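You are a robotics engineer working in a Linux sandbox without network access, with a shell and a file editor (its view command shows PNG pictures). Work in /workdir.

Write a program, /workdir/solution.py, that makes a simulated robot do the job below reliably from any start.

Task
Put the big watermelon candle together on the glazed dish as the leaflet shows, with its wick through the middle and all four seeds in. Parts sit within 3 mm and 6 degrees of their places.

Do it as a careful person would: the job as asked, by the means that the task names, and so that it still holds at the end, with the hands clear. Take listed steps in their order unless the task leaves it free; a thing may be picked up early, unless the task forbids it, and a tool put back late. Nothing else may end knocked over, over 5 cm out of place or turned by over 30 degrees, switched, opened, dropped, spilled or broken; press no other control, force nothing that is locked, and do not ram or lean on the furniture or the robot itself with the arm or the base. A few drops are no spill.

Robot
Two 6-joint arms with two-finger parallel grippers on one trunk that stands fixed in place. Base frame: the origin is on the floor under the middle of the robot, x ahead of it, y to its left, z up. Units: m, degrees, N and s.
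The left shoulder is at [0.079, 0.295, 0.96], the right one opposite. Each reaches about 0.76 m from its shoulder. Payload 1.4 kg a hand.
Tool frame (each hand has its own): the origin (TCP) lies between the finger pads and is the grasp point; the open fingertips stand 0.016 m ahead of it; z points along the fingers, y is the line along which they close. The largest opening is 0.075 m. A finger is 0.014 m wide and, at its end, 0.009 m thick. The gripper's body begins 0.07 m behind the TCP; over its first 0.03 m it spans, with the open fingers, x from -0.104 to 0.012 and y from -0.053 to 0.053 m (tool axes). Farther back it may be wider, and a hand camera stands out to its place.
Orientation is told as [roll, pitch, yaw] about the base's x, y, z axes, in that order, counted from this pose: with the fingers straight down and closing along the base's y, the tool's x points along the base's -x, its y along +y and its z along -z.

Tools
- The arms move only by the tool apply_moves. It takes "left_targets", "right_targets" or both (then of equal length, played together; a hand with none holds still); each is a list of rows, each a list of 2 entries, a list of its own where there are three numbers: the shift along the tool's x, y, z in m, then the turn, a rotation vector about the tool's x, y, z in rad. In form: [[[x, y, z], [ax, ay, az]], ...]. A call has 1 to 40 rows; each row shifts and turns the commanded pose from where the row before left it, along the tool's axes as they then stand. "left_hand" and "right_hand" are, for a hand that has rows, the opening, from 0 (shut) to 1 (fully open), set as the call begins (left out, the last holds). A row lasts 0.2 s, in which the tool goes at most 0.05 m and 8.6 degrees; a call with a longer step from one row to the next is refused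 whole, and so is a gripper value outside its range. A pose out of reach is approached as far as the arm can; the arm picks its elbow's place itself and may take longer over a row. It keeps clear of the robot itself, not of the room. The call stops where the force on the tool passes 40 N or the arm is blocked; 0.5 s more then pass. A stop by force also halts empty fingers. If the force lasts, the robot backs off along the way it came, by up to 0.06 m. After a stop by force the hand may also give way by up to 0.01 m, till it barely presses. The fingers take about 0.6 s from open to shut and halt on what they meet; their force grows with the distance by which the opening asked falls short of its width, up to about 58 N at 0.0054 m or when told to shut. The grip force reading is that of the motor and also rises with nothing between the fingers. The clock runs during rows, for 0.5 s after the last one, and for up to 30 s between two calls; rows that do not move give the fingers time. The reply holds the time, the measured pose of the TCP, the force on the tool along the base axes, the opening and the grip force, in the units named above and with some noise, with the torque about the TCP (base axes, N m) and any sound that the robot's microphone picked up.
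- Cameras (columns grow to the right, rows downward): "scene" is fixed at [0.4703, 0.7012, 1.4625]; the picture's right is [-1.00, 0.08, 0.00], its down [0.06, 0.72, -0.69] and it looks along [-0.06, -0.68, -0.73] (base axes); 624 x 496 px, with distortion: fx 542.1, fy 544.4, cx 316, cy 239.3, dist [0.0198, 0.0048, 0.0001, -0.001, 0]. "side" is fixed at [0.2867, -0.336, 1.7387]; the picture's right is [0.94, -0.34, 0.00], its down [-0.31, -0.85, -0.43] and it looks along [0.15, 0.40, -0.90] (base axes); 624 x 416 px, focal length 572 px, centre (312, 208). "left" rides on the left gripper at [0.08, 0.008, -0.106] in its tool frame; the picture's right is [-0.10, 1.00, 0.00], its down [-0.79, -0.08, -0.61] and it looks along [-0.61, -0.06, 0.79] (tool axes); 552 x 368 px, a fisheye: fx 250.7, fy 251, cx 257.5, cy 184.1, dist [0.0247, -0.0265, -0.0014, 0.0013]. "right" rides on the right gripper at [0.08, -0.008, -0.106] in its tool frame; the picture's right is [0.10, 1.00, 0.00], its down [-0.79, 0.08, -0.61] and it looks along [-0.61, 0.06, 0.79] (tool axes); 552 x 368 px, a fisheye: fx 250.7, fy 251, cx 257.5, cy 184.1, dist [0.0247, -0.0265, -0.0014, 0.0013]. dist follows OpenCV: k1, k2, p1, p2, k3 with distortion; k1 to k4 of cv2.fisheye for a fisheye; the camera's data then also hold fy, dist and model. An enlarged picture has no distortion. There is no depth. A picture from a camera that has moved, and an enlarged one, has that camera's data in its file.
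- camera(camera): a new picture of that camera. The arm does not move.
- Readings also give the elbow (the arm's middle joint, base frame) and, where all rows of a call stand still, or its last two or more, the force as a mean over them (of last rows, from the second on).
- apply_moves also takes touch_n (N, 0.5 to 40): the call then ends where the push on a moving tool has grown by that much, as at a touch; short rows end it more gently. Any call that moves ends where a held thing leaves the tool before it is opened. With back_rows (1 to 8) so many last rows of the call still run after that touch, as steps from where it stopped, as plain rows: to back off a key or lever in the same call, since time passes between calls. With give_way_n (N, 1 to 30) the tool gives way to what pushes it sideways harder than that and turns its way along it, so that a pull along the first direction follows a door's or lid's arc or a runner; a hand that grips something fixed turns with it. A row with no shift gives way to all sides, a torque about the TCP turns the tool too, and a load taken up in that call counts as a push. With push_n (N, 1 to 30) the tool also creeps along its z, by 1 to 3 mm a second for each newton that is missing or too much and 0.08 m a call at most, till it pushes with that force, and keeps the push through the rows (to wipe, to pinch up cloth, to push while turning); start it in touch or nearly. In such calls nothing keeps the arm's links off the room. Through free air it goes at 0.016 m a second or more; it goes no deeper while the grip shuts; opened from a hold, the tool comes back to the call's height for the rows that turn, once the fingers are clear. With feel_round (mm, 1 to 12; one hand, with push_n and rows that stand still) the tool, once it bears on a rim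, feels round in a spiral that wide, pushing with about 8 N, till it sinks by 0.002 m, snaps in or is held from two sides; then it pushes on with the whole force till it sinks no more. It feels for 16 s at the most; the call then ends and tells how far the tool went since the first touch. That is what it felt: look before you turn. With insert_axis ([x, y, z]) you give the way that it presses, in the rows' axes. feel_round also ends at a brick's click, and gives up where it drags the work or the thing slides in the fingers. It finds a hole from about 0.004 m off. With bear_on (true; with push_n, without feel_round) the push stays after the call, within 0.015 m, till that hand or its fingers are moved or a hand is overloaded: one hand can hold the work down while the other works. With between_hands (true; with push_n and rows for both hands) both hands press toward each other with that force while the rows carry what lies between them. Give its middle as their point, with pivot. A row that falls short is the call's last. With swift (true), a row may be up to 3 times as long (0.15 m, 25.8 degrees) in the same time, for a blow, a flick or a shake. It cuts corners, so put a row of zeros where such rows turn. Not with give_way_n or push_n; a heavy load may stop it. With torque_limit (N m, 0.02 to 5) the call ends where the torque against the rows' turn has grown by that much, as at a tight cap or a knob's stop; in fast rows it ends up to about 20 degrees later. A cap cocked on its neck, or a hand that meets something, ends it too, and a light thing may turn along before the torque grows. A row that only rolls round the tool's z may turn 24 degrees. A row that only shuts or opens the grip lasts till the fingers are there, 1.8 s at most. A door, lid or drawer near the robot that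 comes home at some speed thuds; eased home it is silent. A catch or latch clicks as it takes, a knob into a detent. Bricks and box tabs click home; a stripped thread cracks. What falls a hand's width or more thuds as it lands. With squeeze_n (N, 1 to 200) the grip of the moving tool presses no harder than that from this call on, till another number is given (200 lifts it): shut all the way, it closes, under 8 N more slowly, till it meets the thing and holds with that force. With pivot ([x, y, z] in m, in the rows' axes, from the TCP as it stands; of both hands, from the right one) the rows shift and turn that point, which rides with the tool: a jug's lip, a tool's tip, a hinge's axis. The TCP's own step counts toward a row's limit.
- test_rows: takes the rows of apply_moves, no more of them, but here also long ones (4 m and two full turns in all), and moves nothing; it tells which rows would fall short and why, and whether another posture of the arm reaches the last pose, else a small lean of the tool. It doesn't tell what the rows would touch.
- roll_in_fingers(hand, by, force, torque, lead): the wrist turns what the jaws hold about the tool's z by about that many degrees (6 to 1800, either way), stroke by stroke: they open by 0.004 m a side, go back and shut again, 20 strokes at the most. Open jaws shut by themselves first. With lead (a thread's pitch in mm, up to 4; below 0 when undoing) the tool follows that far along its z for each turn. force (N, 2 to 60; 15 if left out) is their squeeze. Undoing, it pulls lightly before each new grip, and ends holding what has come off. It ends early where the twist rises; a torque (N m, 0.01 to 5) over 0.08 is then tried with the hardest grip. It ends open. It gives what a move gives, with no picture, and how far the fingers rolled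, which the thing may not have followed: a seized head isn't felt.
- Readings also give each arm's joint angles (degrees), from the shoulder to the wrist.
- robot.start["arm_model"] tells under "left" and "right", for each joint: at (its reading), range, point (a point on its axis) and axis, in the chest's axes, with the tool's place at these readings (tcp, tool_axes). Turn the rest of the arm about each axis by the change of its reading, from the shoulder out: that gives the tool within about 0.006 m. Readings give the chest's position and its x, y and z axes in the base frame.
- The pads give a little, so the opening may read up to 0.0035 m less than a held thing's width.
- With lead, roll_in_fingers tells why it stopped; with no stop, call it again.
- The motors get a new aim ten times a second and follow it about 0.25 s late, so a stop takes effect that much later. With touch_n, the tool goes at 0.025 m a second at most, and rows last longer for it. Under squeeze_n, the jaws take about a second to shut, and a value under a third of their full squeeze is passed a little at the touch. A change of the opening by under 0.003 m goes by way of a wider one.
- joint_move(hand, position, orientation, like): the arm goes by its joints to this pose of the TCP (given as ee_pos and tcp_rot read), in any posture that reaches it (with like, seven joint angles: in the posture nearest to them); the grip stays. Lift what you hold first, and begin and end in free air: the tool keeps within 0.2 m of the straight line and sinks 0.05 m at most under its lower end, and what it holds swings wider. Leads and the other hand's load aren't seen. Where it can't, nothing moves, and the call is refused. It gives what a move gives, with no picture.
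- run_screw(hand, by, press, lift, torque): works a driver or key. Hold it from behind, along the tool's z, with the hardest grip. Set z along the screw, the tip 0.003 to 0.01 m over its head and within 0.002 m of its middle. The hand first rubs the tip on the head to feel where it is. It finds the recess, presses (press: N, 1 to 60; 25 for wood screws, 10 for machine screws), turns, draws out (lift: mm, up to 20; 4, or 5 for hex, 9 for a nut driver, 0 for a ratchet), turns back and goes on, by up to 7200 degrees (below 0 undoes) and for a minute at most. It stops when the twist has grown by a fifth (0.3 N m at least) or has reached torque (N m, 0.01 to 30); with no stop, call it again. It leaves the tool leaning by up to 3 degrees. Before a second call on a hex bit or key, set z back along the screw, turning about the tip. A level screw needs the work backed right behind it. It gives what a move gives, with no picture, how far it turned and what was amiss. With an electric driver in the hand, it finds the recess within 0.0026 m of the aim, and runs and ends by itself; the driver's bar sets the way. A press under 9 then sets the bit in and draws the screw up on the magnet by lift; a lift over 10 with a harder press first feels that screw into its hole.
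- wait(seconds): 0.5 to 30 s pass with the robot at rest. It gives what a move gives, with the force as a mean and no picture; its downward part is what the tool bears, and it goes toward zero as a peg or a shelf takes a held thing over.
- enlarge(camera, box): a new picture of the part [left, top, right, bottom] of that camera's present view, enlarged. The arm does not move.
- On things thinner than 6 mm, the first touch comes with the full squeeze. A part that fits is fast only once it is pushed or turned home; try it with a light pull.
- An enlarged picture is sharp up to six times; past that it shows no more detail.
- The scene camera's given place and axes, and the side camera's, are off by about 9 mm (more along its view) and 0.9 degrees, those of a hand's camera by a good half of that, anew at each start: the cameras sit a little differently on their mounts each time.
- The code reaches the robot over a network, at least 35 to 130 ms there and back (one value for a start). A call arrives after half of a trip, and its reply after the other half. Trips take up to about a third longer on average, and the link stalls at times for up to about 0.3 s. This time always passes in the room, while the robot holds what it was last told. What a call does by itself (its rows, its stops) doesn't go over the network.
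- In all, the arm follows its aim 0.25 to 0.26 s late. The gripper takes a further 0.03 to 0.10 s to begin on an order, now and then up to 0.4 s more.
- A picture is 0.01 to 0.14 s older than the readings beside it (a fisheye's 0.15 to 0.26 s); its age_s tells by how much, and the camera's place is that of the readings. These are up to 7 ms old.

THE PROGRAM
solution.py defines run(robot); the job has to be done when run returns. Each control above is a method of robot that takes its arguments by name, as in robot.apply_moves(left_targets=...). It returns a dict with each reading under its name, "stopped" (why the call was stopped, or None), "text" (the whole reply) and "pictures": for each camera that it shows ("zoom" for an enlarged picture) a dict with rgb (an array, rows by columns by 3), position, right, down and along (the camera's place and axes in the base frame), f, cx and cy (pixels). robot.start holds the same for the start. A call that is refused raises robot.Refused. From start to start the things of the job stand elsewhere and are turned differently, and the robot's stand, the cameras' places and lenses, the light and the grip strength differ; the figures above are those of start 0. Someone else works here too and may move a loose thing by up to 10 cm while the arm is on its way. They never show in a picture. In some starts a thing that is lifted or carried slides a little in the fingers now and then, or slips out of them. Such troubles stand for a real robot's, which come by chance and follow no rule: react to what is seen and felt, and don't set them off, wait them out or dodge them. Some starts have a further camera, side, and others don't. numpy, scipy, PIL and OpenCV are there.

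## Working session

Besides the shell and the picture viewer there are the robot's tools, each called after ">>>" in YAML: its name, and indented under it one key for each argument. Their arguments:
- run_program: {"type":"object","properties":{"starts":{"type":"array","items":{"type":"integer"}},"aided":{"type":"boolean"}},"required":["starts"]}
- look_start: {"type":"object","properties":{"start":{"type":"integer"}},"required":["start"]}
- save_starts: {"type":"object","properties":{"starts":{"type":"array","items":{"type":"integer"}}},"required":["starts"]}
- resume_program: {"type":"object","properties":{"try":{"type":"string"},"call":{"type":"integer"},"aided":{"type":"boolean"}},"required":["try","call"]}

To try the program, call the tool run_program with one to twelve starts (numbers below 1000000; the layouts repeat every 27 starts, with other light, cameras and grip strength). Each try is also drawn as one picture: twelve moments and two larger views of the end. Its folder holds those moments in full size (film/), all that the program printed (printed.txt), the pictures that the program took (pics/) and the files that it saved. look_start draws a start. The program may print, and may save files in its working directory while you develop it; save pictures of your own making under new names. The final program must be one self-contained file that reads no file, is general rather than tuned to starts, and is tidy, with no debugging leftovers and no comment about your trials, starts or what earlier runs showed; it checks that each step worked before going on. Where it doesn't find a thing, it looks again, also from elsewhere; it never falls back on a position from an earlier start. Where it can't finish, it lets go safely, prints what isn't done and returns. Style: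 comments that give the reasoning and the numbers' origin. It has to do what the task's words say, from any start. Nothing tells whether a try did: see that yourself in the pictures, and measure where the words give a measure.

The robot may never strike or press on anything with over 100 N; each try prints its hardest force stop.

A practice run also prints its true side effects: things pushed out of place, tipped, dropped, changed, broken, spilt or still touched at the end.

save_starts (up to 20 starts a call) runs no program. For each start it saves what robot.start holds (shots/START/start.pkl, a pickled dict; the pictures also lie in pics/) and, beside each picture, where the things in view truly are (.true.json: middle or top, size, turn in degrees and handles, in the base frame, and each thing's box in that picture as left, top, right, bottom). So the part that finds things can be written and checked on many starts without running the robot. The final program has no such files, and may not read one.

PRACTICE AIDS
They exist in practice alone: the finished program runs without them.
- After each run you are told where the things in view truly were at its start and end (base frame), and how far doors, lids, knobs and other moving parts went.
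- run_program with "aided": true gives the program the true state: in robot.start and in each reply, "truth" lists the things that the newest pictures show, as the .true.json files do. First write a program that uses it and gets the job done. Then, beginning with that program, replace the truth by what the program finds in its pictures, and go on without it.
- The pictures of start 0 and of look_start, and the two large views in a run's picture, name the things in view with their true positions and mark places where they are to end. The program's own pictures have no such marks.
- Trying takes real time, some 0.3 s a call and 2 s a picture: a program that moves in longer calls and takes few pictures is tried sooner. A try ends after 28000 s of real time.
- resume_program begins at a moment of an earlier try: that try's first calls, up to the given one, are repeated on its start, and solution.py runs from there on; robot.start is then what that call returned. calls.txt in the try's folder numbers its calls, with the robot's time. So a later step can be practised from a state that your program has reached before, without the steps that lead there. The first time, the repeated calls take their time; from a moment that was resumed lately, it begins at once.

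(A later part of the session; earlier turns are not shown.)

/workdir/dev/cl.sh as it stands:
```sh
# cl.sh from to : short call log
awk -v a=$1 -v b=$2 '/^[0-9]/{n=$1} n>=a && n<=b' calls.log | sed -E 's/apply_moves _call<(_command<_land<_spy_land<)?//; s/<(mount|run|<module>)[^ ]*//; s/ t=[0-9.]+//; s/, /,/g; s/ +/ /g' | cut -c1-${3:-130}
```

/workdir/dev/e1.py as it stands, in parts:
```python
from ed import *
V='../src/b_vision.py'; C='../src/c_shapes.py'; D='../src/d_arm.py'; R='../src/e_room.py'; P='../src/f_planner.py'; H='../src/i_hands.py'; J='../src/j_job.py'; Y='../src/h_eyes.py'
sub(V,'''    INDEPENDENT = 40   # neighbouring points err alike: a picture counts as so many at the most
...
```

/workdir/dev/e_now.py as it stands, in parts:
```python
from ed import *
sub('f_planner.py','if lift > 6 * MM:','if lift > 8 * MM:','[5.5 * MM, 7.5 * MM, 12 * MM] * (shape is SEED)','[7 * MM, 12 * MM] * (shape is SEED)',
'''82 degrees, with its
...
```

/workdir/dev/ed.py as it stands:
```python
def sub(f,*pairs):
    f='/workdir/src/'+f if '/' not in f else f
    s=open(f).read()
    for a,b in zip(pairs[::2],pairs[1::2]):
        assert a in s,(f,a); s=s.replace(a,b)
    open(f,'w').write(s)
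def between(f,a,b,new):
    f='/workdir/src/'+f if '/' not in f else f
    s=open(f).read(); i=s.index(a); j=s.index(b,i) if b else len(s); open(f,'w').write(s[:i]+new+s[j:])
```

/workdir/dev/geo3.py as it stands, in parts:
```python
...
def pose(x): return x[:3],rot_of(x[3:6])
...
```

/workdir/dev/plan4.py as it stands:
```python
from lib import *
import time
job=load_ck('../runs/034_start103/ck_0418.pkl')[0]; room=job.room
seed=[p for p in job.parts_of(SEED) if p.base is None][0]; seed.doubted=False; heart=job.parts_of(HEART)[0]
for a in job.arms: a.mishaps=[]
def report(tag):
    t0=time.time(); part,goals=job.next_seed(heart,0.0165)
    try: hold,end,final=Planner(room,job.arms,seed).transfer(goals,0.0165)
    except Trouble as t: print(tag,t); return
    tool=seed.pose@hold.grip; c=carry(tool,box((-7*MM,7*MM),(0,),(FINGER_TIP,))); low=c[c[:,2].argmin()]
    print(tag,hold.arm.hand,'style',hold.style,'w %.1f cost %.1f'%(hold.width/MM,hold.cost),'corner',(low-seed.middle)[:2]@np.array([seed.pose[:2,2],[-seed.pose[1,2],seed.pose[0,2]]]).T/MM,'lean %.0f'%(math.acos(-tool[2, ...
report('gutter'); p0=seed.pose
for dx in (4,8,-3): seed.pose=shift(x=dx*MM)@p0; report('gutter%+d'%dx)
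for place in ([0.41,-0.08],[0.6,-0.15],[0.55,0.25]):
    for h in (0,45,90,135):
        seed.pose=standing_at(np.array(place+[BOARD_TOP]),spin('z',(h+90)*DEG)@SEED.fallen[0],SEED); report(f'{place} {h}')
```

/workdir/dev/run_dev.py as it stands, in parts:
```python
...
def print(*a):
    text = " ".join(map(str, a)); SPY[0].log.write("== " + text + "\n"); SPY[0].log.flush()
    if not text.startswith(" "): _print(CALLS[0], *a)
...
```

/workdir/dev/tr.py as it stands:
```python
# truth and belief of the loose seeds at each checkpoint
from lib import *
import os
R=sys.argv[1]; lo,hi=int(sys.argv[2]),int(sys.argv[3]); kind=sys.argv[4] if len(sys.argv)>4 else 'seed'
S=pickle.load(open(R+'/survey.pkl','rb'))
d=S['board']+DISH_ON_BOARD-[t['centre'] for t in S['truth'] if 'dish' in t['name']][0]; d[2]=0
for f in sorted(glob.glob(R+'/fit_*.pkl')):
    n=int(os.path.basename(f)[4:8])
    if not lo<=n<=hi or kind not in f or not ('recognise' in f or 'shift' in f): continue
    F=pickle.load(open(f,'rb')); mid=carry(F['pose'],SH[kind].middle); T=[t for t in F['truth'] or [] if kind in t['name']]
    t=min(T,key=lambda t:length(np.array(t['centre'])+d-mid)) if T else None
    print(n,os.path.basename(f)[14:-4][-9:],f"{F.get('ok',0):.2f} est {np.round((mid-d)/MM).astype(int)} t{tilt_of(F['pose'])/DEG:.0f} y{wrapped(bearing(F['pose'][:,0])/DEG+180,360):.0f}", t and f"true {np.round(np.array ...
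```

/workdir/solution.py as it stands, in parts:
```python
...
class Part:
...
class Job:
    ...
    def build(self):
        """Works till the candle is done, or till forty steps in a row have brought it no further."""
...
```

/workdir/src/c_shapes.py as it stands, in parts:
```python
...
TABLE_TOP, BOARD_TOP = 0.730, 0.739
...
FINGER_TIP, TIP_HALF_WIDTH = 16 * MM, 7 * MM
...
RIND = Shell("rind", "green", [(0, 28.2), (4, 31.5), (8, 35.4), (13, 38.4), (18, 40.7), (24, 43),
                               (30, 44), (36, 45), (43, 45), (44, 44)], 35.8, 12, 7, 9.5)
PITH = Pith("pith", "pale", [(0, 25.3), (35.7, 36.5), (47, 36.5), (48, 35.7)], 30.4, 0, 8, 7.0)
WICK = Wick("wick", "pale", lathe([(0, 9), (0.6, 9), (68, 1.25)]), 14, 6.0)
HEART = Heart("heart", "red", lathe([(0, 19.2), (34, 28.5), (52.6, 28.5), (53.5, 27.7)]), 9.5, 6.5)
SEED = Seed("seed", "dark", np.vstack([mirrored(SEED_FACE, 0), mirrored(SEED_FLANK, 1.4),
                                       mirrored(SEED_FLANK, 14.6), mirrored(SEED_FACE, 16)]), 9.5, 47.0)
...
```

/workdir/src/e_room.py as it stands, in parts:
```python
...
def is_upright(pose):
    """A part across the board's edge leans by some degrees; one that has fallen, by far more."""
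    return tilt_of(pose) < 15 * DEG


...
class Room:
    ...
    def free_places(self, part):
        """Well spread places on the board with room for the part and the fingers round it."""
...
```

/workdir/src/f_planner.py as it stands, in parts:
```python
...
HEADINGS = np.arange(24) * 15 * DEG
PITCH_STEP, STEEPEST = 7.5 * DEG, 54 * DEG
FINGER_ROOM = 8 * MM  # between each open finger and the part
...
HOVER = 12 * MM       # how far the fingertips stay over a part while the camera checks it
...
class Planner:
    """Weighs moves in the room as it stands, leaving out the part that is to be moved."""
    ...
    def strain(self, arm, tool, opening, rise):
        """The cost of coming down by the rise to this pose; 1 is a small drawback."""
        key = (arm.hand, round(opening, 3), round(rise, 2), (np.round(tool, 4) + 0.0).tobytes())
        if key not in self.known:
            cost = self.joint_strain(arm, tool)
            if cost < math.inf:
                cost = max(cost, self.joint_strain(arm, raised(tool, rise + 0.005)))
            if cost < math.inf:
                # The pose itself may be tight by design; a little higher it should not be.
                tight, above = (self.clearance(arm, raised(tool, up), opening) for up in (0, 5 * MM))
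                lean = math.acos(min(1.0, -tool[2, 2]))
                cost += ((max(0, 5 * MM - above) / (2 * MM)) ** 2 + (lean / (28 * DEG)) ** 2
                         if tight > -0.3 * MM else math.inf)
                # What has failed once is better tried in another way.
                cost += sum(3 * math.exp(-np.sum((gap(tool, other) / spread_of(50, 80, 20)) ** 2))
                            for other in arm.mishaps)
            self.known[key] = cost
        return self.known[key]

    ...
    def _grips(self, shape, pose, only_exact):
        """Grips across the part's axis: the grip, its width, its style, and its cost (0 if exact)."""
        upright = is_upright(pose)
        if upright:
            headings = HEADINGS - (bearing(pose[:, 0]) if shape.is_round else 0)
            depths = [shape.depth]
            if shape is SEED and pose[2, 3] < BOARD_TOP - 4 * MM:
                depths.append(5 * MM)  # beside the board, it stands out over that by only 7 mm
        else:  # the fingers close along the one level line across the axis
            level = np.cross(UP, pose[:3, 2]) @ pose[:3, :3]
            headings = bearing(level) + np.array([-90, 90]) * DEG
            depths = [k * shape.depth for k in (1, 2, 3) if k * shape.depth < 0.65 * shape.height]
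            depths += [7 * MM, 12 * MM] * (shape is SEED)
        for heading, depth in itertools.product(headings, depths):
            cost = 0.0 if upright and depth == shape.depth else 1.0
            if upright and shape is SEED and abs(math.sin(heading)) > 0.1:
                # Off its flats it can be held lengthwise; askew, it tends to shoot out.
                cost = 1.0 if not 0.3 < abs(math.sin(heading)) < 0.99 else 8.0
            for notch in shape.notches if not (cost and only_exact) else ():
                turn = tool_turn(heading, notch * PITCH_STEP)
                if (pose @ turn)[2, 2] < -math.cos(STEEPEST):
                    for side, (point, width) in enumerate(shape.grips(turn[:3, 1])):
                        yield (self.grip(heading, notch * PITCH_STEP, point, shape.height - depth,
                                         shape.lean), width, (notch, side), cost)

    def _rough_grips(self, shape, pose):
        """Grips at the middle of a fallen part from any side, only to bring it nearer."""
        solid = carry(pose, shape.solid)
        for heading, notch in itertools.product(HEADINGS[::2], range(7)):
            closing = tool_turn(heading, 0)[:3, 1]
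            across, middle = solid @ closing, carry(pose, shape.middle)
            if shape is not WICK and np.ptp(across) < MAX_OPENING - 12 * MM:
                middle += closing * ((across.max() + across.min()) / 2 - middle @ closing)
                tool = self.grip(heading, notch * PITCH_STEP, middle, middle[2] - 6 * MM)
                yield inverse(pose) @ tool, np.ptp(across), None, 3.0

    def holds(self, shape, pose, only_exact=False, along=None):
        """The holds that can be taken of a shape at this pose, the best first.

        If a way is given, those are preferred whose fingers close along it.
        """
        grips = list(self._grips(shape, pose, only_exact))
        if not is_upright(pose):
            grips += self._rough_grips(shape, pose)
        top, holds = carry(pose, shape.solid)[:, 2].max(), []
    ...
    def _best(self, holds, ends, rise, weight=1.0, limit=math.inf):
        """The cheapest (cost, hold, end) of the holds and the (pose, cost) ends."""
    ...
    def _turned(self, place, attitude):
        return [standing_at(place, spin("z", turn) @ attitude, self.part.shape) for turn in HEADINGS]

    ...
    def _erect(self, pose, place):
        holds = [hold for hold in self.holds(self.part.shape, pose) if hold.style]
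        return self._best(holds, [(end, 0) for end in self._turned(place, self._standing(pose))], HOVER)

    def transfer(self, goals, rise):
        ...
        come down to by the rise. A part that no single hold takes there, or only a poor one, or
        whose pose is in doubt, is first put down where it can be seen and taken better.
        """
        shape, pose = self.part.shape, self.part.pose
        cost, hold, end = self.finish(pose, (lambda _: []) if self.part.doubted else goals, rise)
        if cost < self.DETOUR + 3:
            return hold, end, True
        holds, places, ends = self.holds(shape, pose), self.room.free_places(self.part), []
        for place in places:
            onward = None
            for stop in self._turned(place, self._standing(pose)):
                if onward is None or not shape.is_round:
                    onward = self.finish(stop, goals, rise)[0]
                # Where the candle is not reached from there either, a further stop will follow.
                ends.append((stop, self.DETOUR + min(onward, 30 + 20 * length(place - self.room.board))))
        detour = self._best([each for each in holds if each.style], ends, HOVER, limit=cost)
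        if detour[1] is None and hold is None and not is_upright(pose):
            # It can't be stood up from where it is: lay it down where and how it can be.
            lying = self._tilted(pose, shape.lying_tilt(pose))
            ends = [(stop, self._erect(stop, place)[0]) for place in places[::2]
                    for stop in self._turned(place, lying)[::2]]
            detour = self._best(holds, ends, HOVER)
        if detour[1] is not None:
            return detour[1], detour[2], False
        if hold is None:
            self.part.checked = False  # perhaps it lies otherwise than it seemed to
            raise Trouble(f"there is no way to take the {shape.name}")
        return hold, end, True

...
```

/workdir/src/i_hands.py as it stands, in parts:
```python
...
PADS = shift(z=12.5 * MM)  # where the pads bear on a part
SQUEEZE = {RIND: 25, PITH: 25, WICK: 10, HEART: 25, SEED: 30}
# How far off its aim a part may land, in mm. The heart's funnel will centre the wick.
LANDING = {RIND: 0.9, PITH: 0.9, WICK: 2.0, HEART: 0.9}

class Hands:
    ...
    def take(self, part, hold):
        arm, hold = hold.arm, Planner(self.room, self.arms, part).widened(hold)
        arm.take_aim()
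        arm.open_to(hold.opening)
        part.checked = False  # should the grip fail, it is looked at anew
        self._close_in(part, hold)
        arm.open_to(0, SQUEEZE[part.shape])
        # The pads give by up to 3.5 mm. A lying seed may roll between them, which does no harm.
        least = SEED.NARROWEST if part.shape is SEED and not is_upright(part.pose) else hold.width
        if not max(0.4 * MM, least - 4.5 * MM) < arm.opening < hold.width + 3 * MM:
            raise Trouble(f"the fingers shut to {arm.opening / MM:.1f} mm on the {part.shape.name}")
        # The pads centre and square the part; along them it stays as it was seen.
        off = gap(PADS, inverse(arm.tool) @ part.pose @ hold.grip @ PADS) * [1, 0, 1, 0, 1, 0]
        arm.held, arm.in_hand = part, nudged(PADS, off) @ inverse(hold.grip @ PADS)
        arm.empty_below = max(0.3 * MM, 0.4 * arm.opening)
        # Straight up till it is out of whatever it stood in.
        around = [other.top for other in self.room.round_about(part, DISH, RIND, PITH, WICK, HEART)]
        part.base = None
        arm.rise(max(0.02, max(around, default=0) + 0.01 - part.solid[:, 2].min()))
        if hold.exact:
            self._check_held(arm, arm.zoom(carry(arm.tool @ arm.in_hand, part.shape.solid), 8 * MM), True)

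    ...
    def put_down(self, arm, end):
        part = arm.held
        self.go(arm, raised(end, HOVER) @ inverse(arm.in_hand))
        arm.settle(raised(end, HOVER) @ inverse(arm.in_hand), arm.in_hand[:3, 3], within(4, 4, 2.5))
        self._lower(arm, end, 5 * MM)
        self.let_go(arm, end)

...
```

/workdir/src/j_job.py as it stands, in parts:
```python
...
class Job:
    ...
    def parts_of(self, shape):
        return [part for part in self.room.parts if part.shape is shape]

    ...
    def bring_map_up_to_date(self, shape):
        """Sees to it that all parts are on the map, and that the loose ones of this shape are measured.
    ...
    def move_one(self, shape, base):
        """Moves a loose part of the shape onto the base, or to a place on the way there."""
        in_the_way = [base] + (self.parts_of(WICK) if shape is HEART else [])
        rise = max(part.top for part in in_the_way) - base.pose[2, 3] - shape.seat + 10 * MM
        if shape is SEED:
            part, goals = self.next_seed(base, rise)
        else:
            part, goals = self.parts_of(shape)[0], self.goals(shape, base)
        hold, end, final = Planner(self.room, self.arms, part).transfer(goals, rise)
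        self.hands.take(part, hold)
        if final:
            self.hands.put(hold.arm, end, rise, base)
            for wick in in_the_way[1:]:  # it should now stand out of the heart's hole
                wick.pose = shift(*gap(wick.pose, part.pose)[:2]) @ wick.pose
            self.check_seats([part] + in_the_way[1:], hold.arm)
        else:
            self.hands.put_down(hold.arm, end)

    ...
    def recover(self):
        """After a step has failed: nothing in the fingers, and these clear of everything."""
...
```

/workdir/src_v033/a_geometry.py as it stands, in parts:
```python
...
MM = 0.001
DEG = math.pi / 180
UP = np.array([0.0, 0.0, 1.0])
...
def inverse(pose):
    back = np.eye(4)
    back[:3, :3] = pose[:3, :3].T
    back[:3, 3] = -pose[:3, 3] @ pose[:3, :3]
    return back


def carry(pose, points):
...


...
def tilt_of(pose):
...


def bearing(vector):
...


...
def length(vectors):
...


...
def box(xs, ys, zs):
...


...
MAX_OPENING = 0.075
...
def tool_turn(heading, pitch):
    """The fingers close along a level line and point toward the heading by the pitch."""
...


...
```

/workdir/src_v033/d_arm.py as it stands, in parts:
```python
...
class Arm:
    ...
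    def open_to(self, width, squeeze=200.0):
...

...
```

```bash
cd /workdir; cat > /tmp/e3.py <<'E'
import sys; sys.path.insert(0,'/workdir/dev')
from ed import *
sub('f_planner.py','''            depths += [7 * MM, 12 * MM] * (shape is SEED)
''','''            if shape is SEED:
                # So deep, the fingertips' lower corners are beside it while the upper ones leave its
                # foot free. Off the board, the fingers would then lean on the board's edge.
                depths = [13 * MM] * int(pose[2, 3] > BOARD_TOP)
''')
between('f_planner.py','''        solid = carry(pose, shape.solid)
        for heading, notch in itertools.product(HEADINGS[::2], range(7)):''','    def holds(','''        solid, middle = carry(pose, shape.solid), carry(pose, shape.middle)
        for askew, notch in itertools.product(HEADINGS, range(8)):
            tool = tool_turn(bearing(pose[:, 2]) + askew, notch * PITCH_STEP)
            closing, across = tool[:3, 1], solid @ tool[:3, 1]
            if shape is not WICK and np.ptp(across) < MAX_OPENING - 12 * MM:
                # As the hand leans, the fingertips come to bear with their back corners.
                corner = [TIP_HALF_WIDTH * math.sin(2 * notch * PITCH_STEP), 0, FINGER_TIP]
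                tool[:3, 3] = (middle + closing * ((across.max() + across.min()) / 2 - middle @ closing)
                               - carry(tool, corner) - 6 * MM * UP)
                yield inverse(pose) @ tool, np.ptp(across), None, 3 + 4 * math.sin(2 * askew) ** 2

''')
sub('i_hands.py','''        arm.open_to(0, SQUEEZE[part.shape])
        # The pads give by up to 3.5 mm. A lying seed may roll between them, which does no harm.
        least = SEED.NARROWEST if part.shape is SEED and not is_upright(part.pose) else hold.width
''','''        # A lying seed is a wedge: it shoots out of a hard grip, and may roll in a light one.
        wedge = part.shape is SEED and not is_upright(part.pose)
        arm.open_to(0, LIGHT_SQUEEZE if wedge else SQUEEZE[part.shape])
        least = SEED.NARROWEST if wedge else hold.width  # of which the pads give up to 3.5 mm
''','''SQUEEZE = {RIND: 25, PITH: 25, WICK: 10, HEART: 25, SEED: 30}
''','''SQUEEZE = {RIND: 25, PITH: 25, WICK: 10, HEART: 25, SEED: 30}
LIGHT_SQUEEZE = 6  # under 8 N, the fingers also shut slowly
''')
E
python3 /tmp/e3.py; cd dev; export OMP_NUM_THREADS=1; python3 plan4.py
```

```text
gutter left style None w 17.1 cost 10.6 corner [-0.08 -0.3 ] lean 45 -> tilt 88 lean 45 [ 0.41 -0.08] 24s
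gutter+4 left style None w 17.1 cost 12.3 corner [-0.08 -0.3 ] lean 45 -> tilt 88 lean 45 [ 0.41 -0.08] 28s
gutter+8 left style None w 17.1 cost 15.0 corner [-0.08 -0.3 ] lean 45 -> tilt 88 lean 45 [ 0.41 -0.08] 23s
gutter-3 left style None w 17.1 cost 9.7 corner [-0.08 -0.3 ] lean 45 -> tilt 88 lean 45 [ 0.41 -0.08] 21s
[0.41, -0.08] 0 right style (13, 0) w 14.1 cost 1.5 corner [-5.    0.32] lean 8 -> tilt 8 lean 89 [0.42 0.19] 8s
[0.41, -0.08] 45 left style (-5, 0) w 14.1 cost 6.7 corner [3.52 0.32] lean 53 -> tilt 8 lean 29 [0.41 0.13] 9s
[0.41, -0.08] 90 left style (-5, 0) w 14.1 cost 6.7 corner [3.52 0.32] lean 53 -> tilt 8 lean 29 [0.41 0.13] 6s
[0.41, -0.08] 135 right style (-5, 0) w 14.1 cost 7.2 corner [3.52 0.32] lean 53 -> tilt 8 lean 29 [ 0.41 -0.14] 9s
[0.6, -0.15] 0 right style None w 16.0 cost 5.4 corner [-0.    0.81] lean 30 -> tilt 90 lean 30 [ 0.43 -0.23] 20s
[0.6, -0.15] 45 right style (9, 0) w 14.1 cost 3.8 corner [7.93 0.32] lean 23 -> tilt 8 lean 59 [0.41 0.13] 9s
[0.6, -0.15] 90 right style (-9, 0) w 14.1 cost 3.9 corner [7.93 0.32] lean 23 -> tilt 90 lean 23 [ 0.4  -0.07] 22s
[0.6, -0.15] 135 right style (-8, 0) w 14.1 cost 3.9 corner [7.12 0.32] lean 30 -> tilt 90 lean 30 [0.41 0.13] 20s
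[0.55, 0.25] 0 left style (9, 0) w 14.1 cost 3.1 corner [7.93 0.32] lean 23 -> tilt 8 lean 59 [0.43 0.22] 8s
[0.55, 0.25] 45 left style (-11, 0) w 14.1 cost 2.0 corner [8.88 0.32] lean 8 -> tilt 90 lean 8 [0.43 0.23] 22s
[0.55, 0.25] 90 left style (-11, 0) w 14.1 cost 2.1 corner [8.88 0.32] lean 8 -> tilt 90 lean 8 [0.44 0.23] 25s
[0.55, 0.25] 135 left style (-11, 0) w 14.1 cost 1.9 corner [8.88 0.32] lean 8 -> tilt 90 lean 8 [0.43 0.23] 25s
```

```bash
cd /workdir; cat > /tmp/e4.py <<'E'
import sys; sys.path.insert(0,'/workdir/dev')
from ed import *
between('f_planner.py','''            depths = [shape.depth]
''','''            if upright and shape is SEED and abs(math.sin(heading)) > 0.1:''','''            depths = {shape.depth: 0.0}  # each with its cost
            if shape is SEED and pose[2, 3] < BOARD_TOP - 4 * MM:
                depths[5 * MM] = 1.0  # beside the board, it stands out over that by only 7 mm
        else:  # the fingers close along the one level line across the axis
            level = np.cross(UP, pose[:3, 2]) @ pose[:3, :3]
            headings = bearing(level) + np.array([-90, 90]) * DEG
            depths = {k * shape.depth: 1.0 for k in (1, 2, 3) if k * shape.depth < 0.65 * shape.height}
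            if shape is SEED:
                # The fingertips' lower corners have to be beside it, while the upper ones leave its
                # foot free. Beside the board, the fingers' backs would then lie on the board's edge.
                depths = {13 * MM: 1.0, 10.5 * MM: 4.0} if pose[2, 3] > BOARD_TOP else {}
        for heading, (depth, cost) in itertools.product(headings, depths.items()):
''')
sub('f_planner.py','3 + 4 * math.sin(2 * askew) ** 2','3 + 6 * abs(math.sin(2 * askew))',
'if tight > -0.3 * MM else math.inf)','if tight > -0.3 * MM and lean < 65 * DEG else math.inf)')
E
python3 /tmp/e4.py; cd dev; export OMP_NUM_THREADS=1; python3 plan4.py
```

```text
gutter left style None w 14.1 cost 12.5 corner [-0.   -0.33] lean 45 -> tilt 88 lean 45 [ 0.41 -0.08] 23s
gutter+4 left style None w 17.1 cost 14.3 corner [-0.08 -0.3 ] lean 45 -> tilt 88 lean 45 [ 0.41 -0.08] 20s
gutter+8 left style None w 17.1 cost 17.0 corner [-0.08 -0.3 ] lean 45 -> tilt 88 lean 45 [ 0.41 -0.08] 21s
gutter-3 left style None w 14.1 cost 10.9 corner [-0.   -0.33] lean 45 -> tilt 88 lean 45 [ 0.41 -0.08] 20s
[0.41, -0.08] 0 right style (13, 0) w 14.1 cost 1.5 corner [-5.    0.32] lean 8 -> tilt 90 lean 8 [ 0.43 -0.25] 23s
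[0.41, -0.08] 45 left style (-5, 0) w 14.1 cost 6.7 corner [3.52 0.32] lean 53 -> tilt 8 lean 29 [0.41 0.13] 8s
[0.41, -0.08] 90 left style (-5, 0) w 14.1 cost 6.7 corner [3.52 0.32] lean 53 -> tilt 8 lean 29 [0.41 0.13] 10s
[0.41, -0.08] 135 right style (-5, 0) w 14.1 cost 7.2 corner [3.52 0.32] lean 53 -> tilt 8 lean 29 [ 0.41 -0.14] 7s
[0.6, -0.15] 0 right style None w 16.0 cost 5.4 corner [-0.    0.81] lean 30 -> tilt 90 lean 30 [ 0.41 -0.08] 20s
[0.6, -0.15] 45 right style (9, 0) w 14.1 cost 3.8 corner [7.93 0.32] lean 23 -> tilt 8 lean 59 [0.41 0.13] 6s
[0.6, -0.15] 90 right style (-6, 0) w 14.1 cost 8.7 corner [7.4  0.32] lean 45 -> tilt 8 lean 37 [ 0.54 -0.09] 8s
[0.6, -0.15] 135 right style (-6, 0) w 14.1 cost 8.7 corner [7.4  0.32] lean 45 -> tilt 8 lean 37 [ 0.54 -0.09] 6s
[0.55, 0.25] 0 left style (9, 0) w 14.1 cost 3.1 corner [7.93 0.32] lean 23 -> tilt 8 lean 59 [0.43 0.22] 7s
[0.55, 0.25] 45 left style (-6, 0) w 14.1 cost 8.7 corner [7.4  0.32] lean 45 -> tilt 8 lean 37 [0.41 0.13] 7s
[0.55, 0.25] 90 left style (-6, 0) w 14.1 cost 8.7 corner [7.4  0.32] lean 45 -> tilt 8 lean 37 [0.41 0.13] 8s
[0.55, 0.25] 135 left style (-6, 0) w 14.1 cost 8.7 corner [7.4  0.32] lean 45 -> tilt 8 lean 37 [0.41 0.13] 6s
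```

```bash
cd /workdir; cat dev/run_askew.py | head -20; cat dev/build.sh; cat >> dev/hooks.py <<'E'
Part.doubted = False
E
cat > dev/resume.sh <<'E'
# resume.sh run call [extra]
printf 'RESUME = "/workdir/runs/%s/ck_%04d.pkl"\n' $1 $2 > /workdir/dev/run_resume.py
[ -n "$3" ] && cat /workdir/dev/$3 >> /workdir/dev/run_resume.py
cd /workdir; sh dev/build.sh run_dev.py run_resume.py
E
sh dev/resume.sh 034_start103 418; tail -3 solution.py; grep -n "^41[789] " runs/034_start103/calls.txt | cut -c1-150; ls runs/033_start76/ck_* runs/032_start49/ck_* | tr '\n' ' '
```

```text
import os
RESUME = "/workdir/runs/028_start2/ck_0207.pkl"
_close_in = Hands._close_in
TURNS = [21, -21, 0, -21, 21, 0, 21, -21, 0, 14, -14, 0]
def _askew(self, part, hold):
    _close_in(self, part, hold)
    if part.shape is SEED and hold.exact and part.pose[2, 3] < .75:
        a = TURNS.pop(0) if TURNS else 0
        if a:
            part.pose = part.pose @ shift(*SEED.FLATS) @ spin("z", a * DEG) @ shift(*-SEED.FLATS)
            hold.arm.settle(part.pose @ hold.grip, TIPS, within(1.5, 1.8, 2))
        print("turn", a, "tip" if (hold.arm.camera[:3, 3] - part.middle) @ part.pose[:3, 0] > 0 else "back")
Hands._close_in = _askew
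#!/bin/sh
# build.sh [run_dev.py [extra.py]]: solution.py from the modules, with the hooks if a run file is given
cd /workdir
if [ -n "$1" ]; then cat src/[a-y]_*.py dev/hooks.py dev/$1 ${2:+dev/$2} > solution.py; else cat src/*.py > solution.py; fi
python3 -m py_compile solution.py && wc -l solution.py
2759 solution.py
    except Trouble as trouble: print("GIVE UP", trouble)
    job.leave(); print("left:", [shape.name for shape in job.to_do()]); verdict(robot)
RESUME = "/workdir/runs/034_start103/ck_0418.pkl"
417:417 1083.9 s apply_moves
418:418 1084.0 s enlarge
419:419 1094.7 s joint_move
runs/032_start49/ck_0051.pkl runs/032_start49/ck_0081.pkl runs/032_start49/ck_0109.pkl runs/032_start49/ck_0145.pkl runs/032_start49/ck_0176.pkl runs/032_start49/ck_0224.pkl runs/032_start49/ck_0263.pkl runs/032_start49/ck_0277.pkl runs/032_start49/ck_0298.pkl runs/032_start49/ck_0317.pkl runs/032_start49/ck_0362.pkl runs/032_start49/ck_0384.pkl runs/032_start49/ck_0423.pkl runs/032_start49/ck_0441.pkl runs/032_start49/ck_0458.pkl runs/032_start49/ck_0484.pkl runs/032_start49/ck_0506.pkl runs/032_start49/ck_0543.pkl runs/032_start49/ck_0551.pkl runs/033_start76/ck_0051.pkl runs/033_start76/ck_0077.pkl runs/033_start76/ck_0108.pkl runs/033_start76/ck_0144.pkl runs/033_start76/ck_0178.pkl runs/033_start76/ck_0245.pkl runs/033_start76/ck_0267.pkl runs/033_start76/ck_0286.pkl runs/033_start76/ck_0303.pkl runs/033_start76/ck_0311.pkl runs/033_start76/ck_0349.pkl runs/033_start76/ck_0357.pkl runs/033_start76/ck_0519.pkl runs/033_start76/ck_0662.pkl runs/033_start76/ck_0696.pkl runs/033_start76/ck_0716.pkl runs/033_start76/ck_0750.pkl runs/033_start76/ck_0782.pkl runs/033_start76/ck_0807.pkl 
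```

>>> resume_program:
  try: "034_start103"
  call: 418
  aided: true

```text
start 103: the program ran to its end; ended at 1505 s after 149 calls; force stops 0; side effects: none; picture: runs/035_start103/film.png
truly, at the start (base frame, m): wax rind shell middle [0.577, 0.239, 0.761], turned 126.0 degrees; wax pith shell middle [0.39, 0.292, 0.763], turned 95.0 degrees; short wick middle [0.67, 0.081, 0.773], turned -11.0 degrees; wax melon heart middle [0.519, -0.397, 0.757], turned -137.0 degrees; wax seed middle [0.704, 0.147, 0.733], turned 91.0 degrees; wax seed middle [0.395, -0.088, 0.747], turned 117.0 degrees; wax seed middle [0.417, -0.148, 0.747], turned 145.0 degrees; wax seed middle [0.599, -0.282, 0.747], turned 71.0 degrees; glazed candle dish middle [0.485, 0.03, 0.749], turned -90.0 degrees; melon board middle [0.535, 0.03, 0.737], turned -90.0 degrees
truly, at the end (base frame, m): wax rind shell middle [0.485, 0.03, 0.771], turned 52.0 degrees; wax pith shell middle [0.485, 0.03, 0.78], turned 154.0 degrees; short wick middle [0.484, 0.031, 0.796], turned -6.0 degrees; wax melon heart middle [0.485, 0.03, 0.789], turned -5.0 degrees; wax seed middle [0.496, 0.017, 0.817], turned -50.0 degrees; wax seed middle [0.473, 0.044, 0.817], turned 130.0 degrees; wax seed middle [0.471, 0.019, 0.817], turned -140.0 degrees; wax seed middle [0.498, 0.042, 0.817], turned 42.0 degrees
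430 DROP seed from dish [  56.7 -164.9  104.4] in _land<_spy_land<glide<_travel<go
430 the seed slipped out of the fingers
461 DROP seed from dish [  73.8 -150.1   13.6] in _land<_spy_land<step<rise<take
461 the seed slipped out of the fingers
566 left: []
```

```bash
cd /workdir/runs/035_start103; sh ../../dev/cl.sh 424 520 150 | grep -v "^ turn" | grep -v "glide<_travel\|camera\|enlarge"; sh ../../dev/cl.sh 427 430 200;  cd ../../dev; cp ../runs/034_start103/survey.pkl ../runs/035_start103/; python3 gr.py ../runs/035_start103; python3 tr.py ../runs/035_start103 418 600
```

```text
425 step<settle left n=13 p=[0.701,0.1461,0.7491] F=[3.1,-0.6,-1.1] w=0.038 g=0.1 
426 sink<sink_till_borne left n=9 p=[0.7003,0.1463,0.747] F=[-5.9,1.5,2.8] w=0.038 g=0.5 
427 open_to<take<move_one<_spy_move<advance left n=3 p=[0.7003,0.1463,0.7474] F=[-0.8,-0.7,0.1] w=0.0132 g=6.9 
428 step<rise left n=13 p=[0.7015,0.1457,0.7698] F=[6.1,-2.3,-1.6] w=0.0132 g=7.2 
== the seed slipped out of the fingers
431 joint_move take_aim<recover<advance<_spy_advance<build 
432 open_to<withdraw<recover<advance<_spy_advance left n=3 p=[0.5376,-0.129,0.8601] F=[-1.1,0.8,-0.9] w=0.01 g=0.2 
433 joint_move take_aim<recover<advance<_spy_advance<build 
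434 open_to<views<_leads<search<bring_map_up_to_date left n=3 p=[0.5376,-0.1291,0.8602] F=[-1.1,1.1,0.7] w=0.0748 g=0.1 
== move seed
450 joint_move take_aim<take<move_one<_spy_move<advance<_spy_advance 
451 open_to<take<move_one<_spy_move<advance right n=3 p=[0.534,-0.1085,0.8111] F=[0.4,-0.1,0.2] w=0.0377 g=0.1 
456 step<settle right n=16 p=[0.5432,-0.1085,0.7784] F=[-0.6,-0.2,0.5] w=0.0377 g=0.0 
457 step<settle right n=16 p=[0.5447,-0.1082,0.7589] F=[2.5,0.8,0.2] w=0.0377 g=0.2 
459 sink<sink_till_borne right n=9 p=[0.5439,-0.1087,0.7566] F=[-1.3,-0.6,1.3] w=0.0377 g=0.0 
460 open_to<take<move_one<_spy_move<advance right n=3 p=[0.5443,-0.1089,0.7569] F=[-0.4,-0.2,2.3] w=0.0135 g=6.7 
461 step<rise right n=13 p=[0.5449,-0.1084,0.7673] F=[-0.5,0.5,1.0] w=0.0 g=40.5 stopped in row 5 (right hand): the held thing left the tool; the comm
== DROP seed from dish [ 73.8 -150.1 13.6] in _land<_spy_land<step<rise<take
== the seed slipped out of the fingers
462 joint_move take_aim<recover<advance<_spy_advance<build 
463 joint_move take_aim<recover<advance<_spy_advance<build 
464 open_to<withdraw<recover<advance<_spy_advance right n=3 p=[0.545,-0.1084,0.7673] F=[0.0,-0.3,-0.4] w=0.0101 g=0.1 
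465 step<rise right n=12 p=[0.5465,-0.1078,0.7857] F=[-0.5,0.0,0.1] w=0.0101 g=0.0 
466 open_to<views<_leads<search<bring_map_up_to_date right n=3 p=[0.5465,-0.1079,0.7856] F=[0.7,0.3,-0.9] w=0.0751 g=0.0 
== move seed
485 joint_move take_aim<take<move_one<_spy_move<advance<_spy_advance 
486 open_to<take<move_one<_spy_move<advance right n=3 p=[0.5483,-0.1201,0.8117] F=[0.1,-0.6,0.0] w=0.0379 g=0.1 
491 step<settle right n=18 p=[0.5444,-0.1159,0.7757] F=[-0.1,-0.7,-1.1] w=0.0379 g=0.1 
492 step<settle right n=16 p=[0.5447,-0.1164,0.7558] F=[0.4,0.1,-0.4] w=0.0379 g=0.2 
494 sink<sink_till_borne right n=9 p=[0.5449,-0.1166,0.7555] F=[-1.6,-0.3,1.8] w=0.0379 g=0.0 
495 open_to<take<move_one<_spy_move<advance right n=3 p=[0.5451,-0.1169,0.7556] F=[-1.3,-1.1,0.8] w=0.0144 g=6.7 
496 step<rise right n=13 p=[0.5445,-0.1174,0.775] F=[-0.2,-0.1,-0.1] w=0.0141 g=7.1 
500 step<reaches right n=12 p=[0.3995,0.13,0.7659] F=[0.5,-0.2,-0.2] w=0.0141 g=8.1 
501 sink<sink_till_borne right n=10 p=[0.399,0.1288,0.7625] F=[-0.8,0.8,1.4] w=0.014 g=7.7 
502 open_to<withdraw<let_go<put_down<move_one right n=3 p=[0.3984,0.1251,0.763] F=[-1.2,-0.4,3.2] w=0.0229 g=0.1 
503 step<rise right n=14 p=[0.3992,0.1268,0.7919] F=[0.0,-0.5,-0.8] w=0.0231 g=0.0 
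504 open_to<views<examine<bring_map_up_to_date<advance right n=3 p=[0.3992,0.1268,0.792] F=[0.3,0.2,0.3] w=0.0749 g=0.0 
== move seed
516 joint_move take_aim<take<move_one<_spy_move<advance<_spy_advance 
517 open_to<take<move_one<_spy_move<advance left n=3 p=[0.4097,0.1301,0.814] F=[0.2,0.8,0.5] w=0.0318 g=0.0 
427 open_to<take<move_one<_spy_move<advance left n=3 p=[0.7003,0.1463,0.7474] F=[-0.8,-0.7,0.1] w=0.0132 g=6.9 
428 step<rise left n=13 p=[0.7015,0.1457,0.7698] F=[6.1,-2.3,-1.6] w=0.0132 g=7.2 
 turn 0.0 -2.2 0.0 2.3 0.0 -0.1 miss -0.03 -0.24 0.13 -0.39 0.03 0.11 mm [ 1.5 -0.8 2.7]
429 glide<_travel left n=10 p=[0.6886,0.1495,0.8603] F=[-2.2,0.9,-0.9] w=0.0132 g=7.1 
 turn 0.0 -12.4 4.6 7.9 -0.0 0.0 miss 0.02 0.03 -0.40 0.24 -0.05 0.11 mm [ 0.6 -0.2 1.8]
430 glide<_travel left n=24 p=[0.5367,-0.13,0.86] F=[-0.4,0.4,-0.5] w=0.0001 g=41.1 stopped in row 16 (left hand): the held thing left the tool; the commanded pose is now the measured one 
== DROP seed from dish [ 56.7 -164.9 104.4] in _land<_spy_land<glide<_travel<go
== the seed slipped out of the fingers
446 recognise 0.83 est [ 550 -115  742] t90 y55 true [ 550 -116  742] t90 y55
449 recognise 0.79 est [ 551 -116  742] t90 y55 true [ 550 -116  742] t90 y55
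478 recognise 0.86 est [ 549 -120  745] t93 y-114 true [ 550 -119  742] t90 y65
481 recognise 0.96 est [ 551 -119  742] t88 y66 true [ 550 -119  742] t90 y65
484 recognise 0.73 est [ 550 -119  742] t88 y64 true [ 550 -119  742] t90 y65
509 recognise 0.93 est [409 129 747] t1 y-97 true [408 129 747] t180 y-95
515 recognise 0.99 est [409 129 747] t0 y-95 true [408 129 747] t180 y-95
526 eed_shift 0.00 est [408 131 765] t0 y-95 true [406 130 766] t180 y-96
530 eed_shift 0.00 est [497  19 834] t0 y-47 true [497  18 834] t180 y-47Traceback (most recent call last):
  File "/workdir/dev/gr.py", line 15, in <module>
    fs=[f for f in sorted(glob.glob(R+'/fit_*_*.pkl')) if int(os.path.basename(f)[4:8])<n][-1]; F=pickle.load(open(fs,'rb'))
       ~~~~~~~~~~~~~~~~~~~~~~~~~~~~~~~~~~~~~~~~~~~~~~~~~~~~~~~~~~~~~~~~~~~~~~~~~~~~~~~~~~~^^^^
IndexError: list index out of range
```

```bash
cd /workdir; cat > /tmp/e5.py <<'E'
import sys; sys.path.insert(0,'/workdir/dev')
from ed import *
sub('i_hands.py','''        # A lying seed is a wedge: it shoots out of a hard grip, and may roll in a light one.
        wedge = part.shape is SEED and not is_upright(part.pose)
        arm.open_to(0, LIGHT_SQUEEZE if wedge else SQUEEZE[part.shape])
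        least = SEED.NARROWEST if wedge else hold.width  # of which the pads give up to 3.5 mm
''','''        least = hold.width  # of which the pads give up to 3.5 mm
        if part.shape is SEED and not is_upright(part.pose):
            # It is a wedge: fast fingers would make it shoot out, and slow ones may roll it.
            arm.open_to(0, SLOW_SQUEEZE)
            least = SEED.NARROWEST
        arm.open_to(0, SQUEEZE[part.shape])
''','''LIGHT_SQUEEZE = 6  # under 8 N, the fingers also shut slowly
''','''SLOW_SQUEEZE = 6  # under 8 N, the fingers shut slowly
''')
E
python3 /tmp/e5.py; cat > dev/run_lying.py <<'E'
_build = Job.build
def _lying(self):
    rng = np.random.default_rng(1); n = 0
    for cycle in range(22):
        try:
            if self.upset: self.recover(); self.upset = False
            self.bring_map_up_to_date(SEED)
            seed = [p for p in self.parts_of(SEED) if p.base is None][0]; P = Planner(self.room, self.arms, seed)
            holds = P.holds(SEED, seed.pose); up = is_upright(seed.pose)
            want = [h for h in holds if h.style and (up or 28 * DEG < math.acos(-(seed.pose @ h.grip)[2, 2]))] if cycle % 4 else [h for h in holds if not h.style and h.width < 15 * MM]
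            places = self.room.free_places(seed); place = places[rng.integers(len(places))]
            att = SEED.fallen[0] if up else seed.pose
            ends = [(e, rng.random() * 2) for e in P._turned(place, att)]
            _, hold, end = P._best(want or holds, ends, HOVER)
            if hold is None: _, hold, end = P._best(holds, [(e, 0) for place in places for e in P._turned(place, att)], HOVER)
            tool = seed.pose @ hold.grip; c = carry(tool, box((-7 * MM, 7 * MM), (0,), (FINGER_TIP,)))
            print("cycle", cycle, hold.style, "lean %.0f" % (math.acos(-tool[2, 2]) / DEG), "corner %.1f" % (length((c[c[:, 2].argmin()] - seed.middle)[:2]) / MM), "w %.1f" % (hold.width / MM))
            self.hands.take(seed, hold); print("held", round(hold.arm.opening / MM, 1))
            self.hands.put_down(hold.arm, end)
        except NotFound: raise
        except Trouble as t: print(t); self.upset = True
Job.build = _lying
E
sh dev/resume.sh 034_start103 418 run_lying.py
```

```text
2783 solution.py
```

>>> resume_program:
  try: "034_start103"
  call: 418
  aided: true

```text
start 103: the program ran to its end; ended at 1397 s after 123 calls; force stops 0; side effects: none; picture: runs/036_start103/film.png
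truly, at the start (base frame, m): wax rind shell middle [0.577, 0.239, 0.761], turned 126.0 degrees; wax pith shell middle [0.39, 0.292, 0.763], turned 95.0 degrees; short wick middle [0.67, 0.081, 0.773], turned -11.0 degrees; wax melon heart middle [0.519, -0.397, 0.757], turned -137.0 degrees; wax seed middle [0.704, 0.147, 0.733], turned 91.0 degrees; wax seed middle [0.395, -0.088, 0.747], turned 117.0 degrees; wax seed middle [0.417, -0.148, 0.747], turned 145.0 degrees; wax seed middle [0.599, -0.282, 0.747], turned 71.0 degrees; glazed candle dish middle [0.485, 0.03, 0.749], turned -90.0 degrees; melon board middle [0.535, 0.03, 0.737], turned -90.0 degrees
truly, at the end (base frame, m): wax rind shell middle [0.485, 0.03, 0.771], turned 52.0 degrees; wax pith shell middle [0.485, 0.03, 0.78], turned 154.0 degrees; short wick middle [0.484, 0.031, 0.796], turned -6.0 degrees; wax melon heart middle [0.485, 0.031, 0.789], turned -4.0 degrees; wax seed middle [0.433, -0.219, 0.742], turned 44.0 degrees; wax seed middle [0.473, 0.045, 0.817], turned 131.0 degrees; wax seed middle [0.471, 0.02, 0.817], turned -139.0 degrees; wax seed middle [0.499, 0.044, 0.817], turned 43.0 degrees; glazed candle dish middle [0.485, 0.03, 0.749], turned -90.0 degrees; melon board middle [0.535, 0.03, 0.737], turned -90.0 degrees; melon leaflet middle [0.822, 0.015, 0.863], turned -92.0 degrees
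418 cycle 0 None lean 45 corner 0.3 w 14.1
431 held 12.8
448 cycle 1 (-8, 0) lean 30 corner 7.1 w 14.2
461 held 13.2
477 cycle 2 (-8, 0) lean 32 corner 6.9 w 14.1
489 DROP seed from dish [-44.9 193.7  13.9] in _land<_spy_land<step<rise<take
489 the seed slipped out of the fingers
512 cycle 3 (-6, 0) lean 44 corner 5.1 w 14.1
526 held 13.1
541 EXC ValueError('math domain error') at call 541 _lying:2778<run:2758<run:2696
```

```bash
cd /workdir; grep -n "acos\|asin" src/*.py | cut -c1-150; sed -i 's/math.acos(-(seed.pose @ h.grip)\[2, 2\])/math.acos(min(1, -(seed.pose @ h.grip)[2, 2]))/; s/math.acos(-tool\[2, 2\])/math.acos(min(1, -tool[2, 2]))/' dev/run_lying.py; sh dev/resume.sh 034_start103 418 run_lying.py; cd runs/036_start103;  sh ../../dev/cl.sh 484 489 170 | grep -v "^ turn"
```

```text
src/a_geometry.py:83:    return math.acos(min(1.0, max(-1.0, pose[2, 2])))
src/a_geometry.py:160:    bend = math.acos(cosine)
src/a_geometry.py:165:                     -math.asin(min(1.0, max(-1.0, turn[1, 2]))),
src/c_shapes.py:182:        return math.pi / 2 + math.asin((self.DISC - self.STICK) / self.height)
src/f_planner.py:75:                lean = math.acos(min(1.0, -tool[2, 2]))
src/f_planner.py:279:            cost = (self.strain(arm, tool, MAX_OPENING, 0) + (math.acos(unit(eye - point)[2]) / (30 * DEG)) ** 2
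2783 solution.py
484 step<settle left n=20 p=[0.4215,0.2246,0.7563] F=[-0.7,0.1,0.1] w=0.0383 g=0.0 
485 enlarge zoom<_close_in<take<_lying 
486 sink<sink_till_borne left n=9 p=[0.4209,0.2248,0.755] F=[-1.0,0.3,2.7] w=0.0383 g=0.1 
487 open_to<take<_lying left n=3 p=[0.4219,0.2242,0.7559] F=[-1.8,0.3,4.4] w=0.0107 g=6.1 
488 open_to<take<_lying left n=3 p=[0.4224,0.2241,0.7562] F=[-1.9,0.6,5.7] w=0.0097 g=27.5 
489 step<rise left n=15 p=[0.4229,0.224,0.7665] F=[-0.2,1.2,1.3] w=0.0 g=40.7 stopped in row 6 (left hand): the held thing left the tool; the commanded pose is now the me
== DROP seed from dish [-44.9 193.7 13.9] in _land<_spy_land<step<rise<take
== the seed slipped out of the fingers
```

>>> resume_program:
  try: "034_start103"
  call: 418
  aided: true

```text
start 103: the program ran to its end; ended at 3087 s after 663 calls; force stops 0; side effects: none; picture: runs/037_start103/film.png
truly, at the start (base frame, m): wax rind shell middle [0.577, 0.239, 0.761], turned 126.0 degrees; wax pith shell middle [0.39, 0.292, 0.763], turned 95.0 degrees; short wick middle [0.67, 0.081, 0.773], turned -11.0 degrees; wax melon heart middle [0.519, -0.397, 0.757], turned -137.0 degrees; wax seed middle [0.704, 0.147, 0.733], turned 91.0 degrees; wax seed middle [0.395, -0.088, 0.747], turned 117.0 degrees; wax seed middle [0.417, -0.148, 0.747], turned 145.0 degrees; wax seed middle [0.599, -0.282, 0.747], turned 71.0 degrees; glazed candle dish middle [0.485, 0.03, 0.749], turned -90.0 degrees; melon board middle [0.535, 0.03, 0.737], turned -90.0 degrees
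truly, at the end (base frame, m): wax rind shell middle [0.485, 0.03, 0.771], turned 52.0 degrees; wax pith shell middle [0.485, 0.03, 0.78], turned 154.0 degrees; short wick middle [0.484, 0.031, 0.796], turned -6.0 degrees; wax melon heart middle [0.485, 0.031, 0.789], turned -4.0 degrees; wax seed middle [0.408, -0.136, 0.746], turned -41.0 degrees; wax seed middle [0.473, 0.045, 0.817], turned 131.0 degrees; wax seed middle [0.471, 0.02, 0.817], turned -139.0 degrees; wax seed middle [0.499, 0.044, 0.817], turned 43.0 degrees
418 cycle 0 None lean 45 corner 0.3 w 14.1
429 held 13.1
446 cycle 1 (-8, 0) lean 30 corner 7.2 w 14.2
458 the left arm was stopped: stopped in row 2 (left hand): the held thing left the tool; the commanded pose is now the measured one
471 cycle 2 (-8, 0) lean 29 corner 7.3 w 14.0
484 held 7.6
502 cycle 3 (-7, 0) lean 39 corner 5.9 w 14.2
515 held 13.1
516 DROP seed from dish [-73.6 200.5  84.6] in _land<_spy_land<glide<_travel<go
516 the seed slipped out of the fingers
534 cycle 4 None lean 45 corner 0.3 w 14.2
548 held 13.3
569 cycle 5 (-8, 0) lean 32 corner 6.9 w 14.2
583 held 7.3
585 DROP seed from dish [ -68.6 -224.8   30.2] in _land<_spy_land<glide<_travel<go
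585 the seed slipped out of the fingers
604 cycle 6 (-8, 0) lean 31 corner 7.0 w 14.1
617 held 12.7
619 DROP seed from dish [ -63.1 -229.9   28.5] in _land<_spy_land<glide<_travel<go
619 the seed slipped out of the fingers
638 cycle 7 (-8, 0) lean 31 corner 6.9 w 14.2
651 held 6.9
672 cycle 8 None lean 8 corner 5.1 w 8.0
686 held 6.9
701 cycle 9 (16, 0) lean 31 corner 4.8 w 7.9
714 held 7.0
733 cycle 10 (-8, 0) lean 30 corner 7.2 w 8.0
745 held 7.1
760 cycle 11 (16, 0) lean 30 corner 4.9 w 8.0
773 held 6.8
791 cycle 12 None lean 8 corner 5.1 w 8.0
804 held 7.1
825 cycle 13 (-7, 0) lean 37 corner 6.1 w 8.0
839 held 7.1
855 cycle 14 (-5, 0) lean 52 corner 3.6 w 8.0
868 held 7.1
887 cycle 15 (-8, 0) lean 30 corner 7.0 w 7.9
899 held 7.1
917 cycle 16 None lean 37 corner 0.2 w 8.0
929 held 7.2
944 cycle 17 (-8, 0) lean 30 corner 7.2 w 8.0
956 held 6.9
971 cycle 18 (-7, 0) lean 36 corner 6.4 w 7.9
984 held 7.2
1000 cycle 19 (-7, 0) lean 38 corner 6.1 w 7.9
1013 held 7.0
1028 cycle 20 None lean 0 corner 7.0 w 8.0
1040 held 7.3
1058 cycle 21 (-8, 0) lean 30 corner 7.1 w 7.9
1071 held 7.0
1080 left: ['seed']
```

```bash
cd /workdir; cat > /tmp/e6.py <<'E'
import sys; sys.path.insert(0,'/workdir/dev')
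from ed import *
sub('f_planner.py','''            if shape is SEED:
                # The fingertips' lower corners have to be beside it, while the upper ones leave its
                # foot free. Beside the board, the fingers' backs would then lie on the board's edge.
                depths = {13 * MM: 1.0, 10.5 * MM: 4.0} if pose[2, 3] > BOARD_TOP else {}
''','''            if shape is SEED and abs(pose[2, 0]) < 0.55:
                # On its flank, its tip is a millimetre high. The fingertips' lower corners have to
                # be near its middle while the upper ones leave its foot free, which takes a steep
                # lean. Beside the board, the fingers' backs would then lie on the board's edge.
                depths, least_lean = {13 * MM: 1.0} if pose[2, 3] > BOARD_TOP else {}, 42 * DEG
''','''        upright = is_upright(pose)
        if upright:
            headings''','''        upright, least_lean = is_upright(pose), -1.0
        if upright:
            headings''','''                if (pose @ turn)[2, 2] < -math.cos(STEEPEST):''','''                if least_lean < math.pi - tilt_of(pose @ turn) < STEEPEST:''',
'7.5 * DEG, 54 * DEG','7.5 * DEG, 56 * DEG',
'''                yield inverse(pose) @ tool, np.ptp(across), None, 3 + 6 * abs(math.sin(2 * askew))
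''','''                # A squeeze askew turns the part. A seed is held best by its ends, which are parallel.
                cost = 3 + 6 * abs(math.sin(2 * askew)) + 3 * (shape is SEED) * math.cos(askew) ** 2
                yield inverse(pose) @ tool, np.ptp(across), None, cost
''','''                lean = math.acos(min(1.0, -tool[2, 2]))
''','''                lean = math.pi - tilt_of(tool)
''','''        for place in places:
            onward = None
''','''        for place in places:
            # A part that has fallen is not held as well, so it is not carried far.
            onward, way = None, 15 * length(place - self.part.middle) * (not is_upright(pose))
''','''                ends.append((stop, self.DETOUR + min(onward, 30 + 20 * length(place - self.room.board))))''',
'''                ends.append((stop, self.DETOUR + way + min(onward, 30 + 20 * length(place - self.room.board))))''',
'''            ends = [(stop, self._erect(stop, place)[0]) for place in places[::2]
                    for stop in self._turned(place, lying)[::2]]''','''            ends = [(stop, self._erect(stop, place)[0] + 15 * length(place - self.part.middle))
                    for place in places[::2] for stop in self._turned(place, lying)[::2]]''')
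E
python3 /tmp/e6.py; cd dev; export OMP_NUM_THREADS=1; python3 plan4.py
```

```text
gutter left style None w 17.1 cost 15.4 corner [-0.08 -0.3 ] lean 45 -> tilt 88 lean 45 [0.44 0.23] 16s
gutter+4 left style None w 17.1 cost 17.1 corner [-0.08 -0.3 ] lean 45 -> tilt 88 lean 45 [0.44 0.23] 14s
gutter+8 left style None w 17.1 cost 19.8 corner [-0.08 -0.3 ] lean 45 -> tilt 88 lean 45 [0.44 0.23] 14s
gutter-3 left style None w 14.1 cost 13.9 corner [-0.   -0.33] lean 45 -> tilt 88 lean 45 [0.44 0.23] 14s
[0.41, -0.08] 0 right style None w 16.0 cost 4.1 corner [-0. -7.] lean 0 -> tilt 90 lean 0 [ 0.41 -0.07] 18s
[0.41, -0.08] 45 right style (-5, 0) w 14.1 cost 6.7 corner [3.52 0.32] lean 53 -> tilt 8 lean 29 [ 0.41 -0.14] 7s
[0.41, -0.08] 90 right style (-5, 0) w 14.1 cost 6.7 corner [3.52 0.32] lean 53 -> tilt 8 lean 29 [ 0.41 -0.14] 7s
[0.41, -0.08] 135 right style (-5, 0) w 14.1 cost 7.2 corner [3.52 0.32] lean 53 -> tilt 8 lean 29 [ 0.41 -0.14] 6s
[0.6, -0.15] 0 right style None w 16.0 cost 5.4 corner [-0.    0.81] lean 30 -> tilt 90 lean 30 [ 0.44 -0.23] 15s
[0.6, -0.15] 45 right style None w 16.0 cost 5.4 corner [0.   0.81] lean 30 -> tilt 90 lean 30 [ 0.44 -0.23] 16s
[0.6, -0.15] 90 right style (-6, 0) w 14.1 cost 5.7 corner [4.9  0.32] lean 45 -> tilt 90 lean 45 [ 0.44 -0.23] 13s
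[0.6, -0.15] 135 right style (-6, 0) w 14.1 cost 5.7 corner [4.9  0.32] lean 45 -> tilt 90 lean 45 [ 0.44 -0.23] 13s
[0.55, 0.25] 0 left style None w 14.1 cost 7.2 corner [-7.    0.32] lean 0 -> tilt 90 lean 0 [0.44 0.23] 14s
[0.55, 0.25] 45 left style None w 16.0 cost 4.7 corner [-0.    5.14] lean 8 -> tilt 90 lean 8 [0.44 0.22] 12s
[0.55, 0.25] 90 left style None w 16.0 cost 4.3 corner [-0.  7.] lean 0 -> tilt 90 lean 0 [0.44 0.23] 13s
[0.55, 0.25] 135 left style None w 16.0 cost 4.8 corner [ 0.   -5.14] lean 8 -> tilt 90 lean 8 [0.44 0.23] 13s
```

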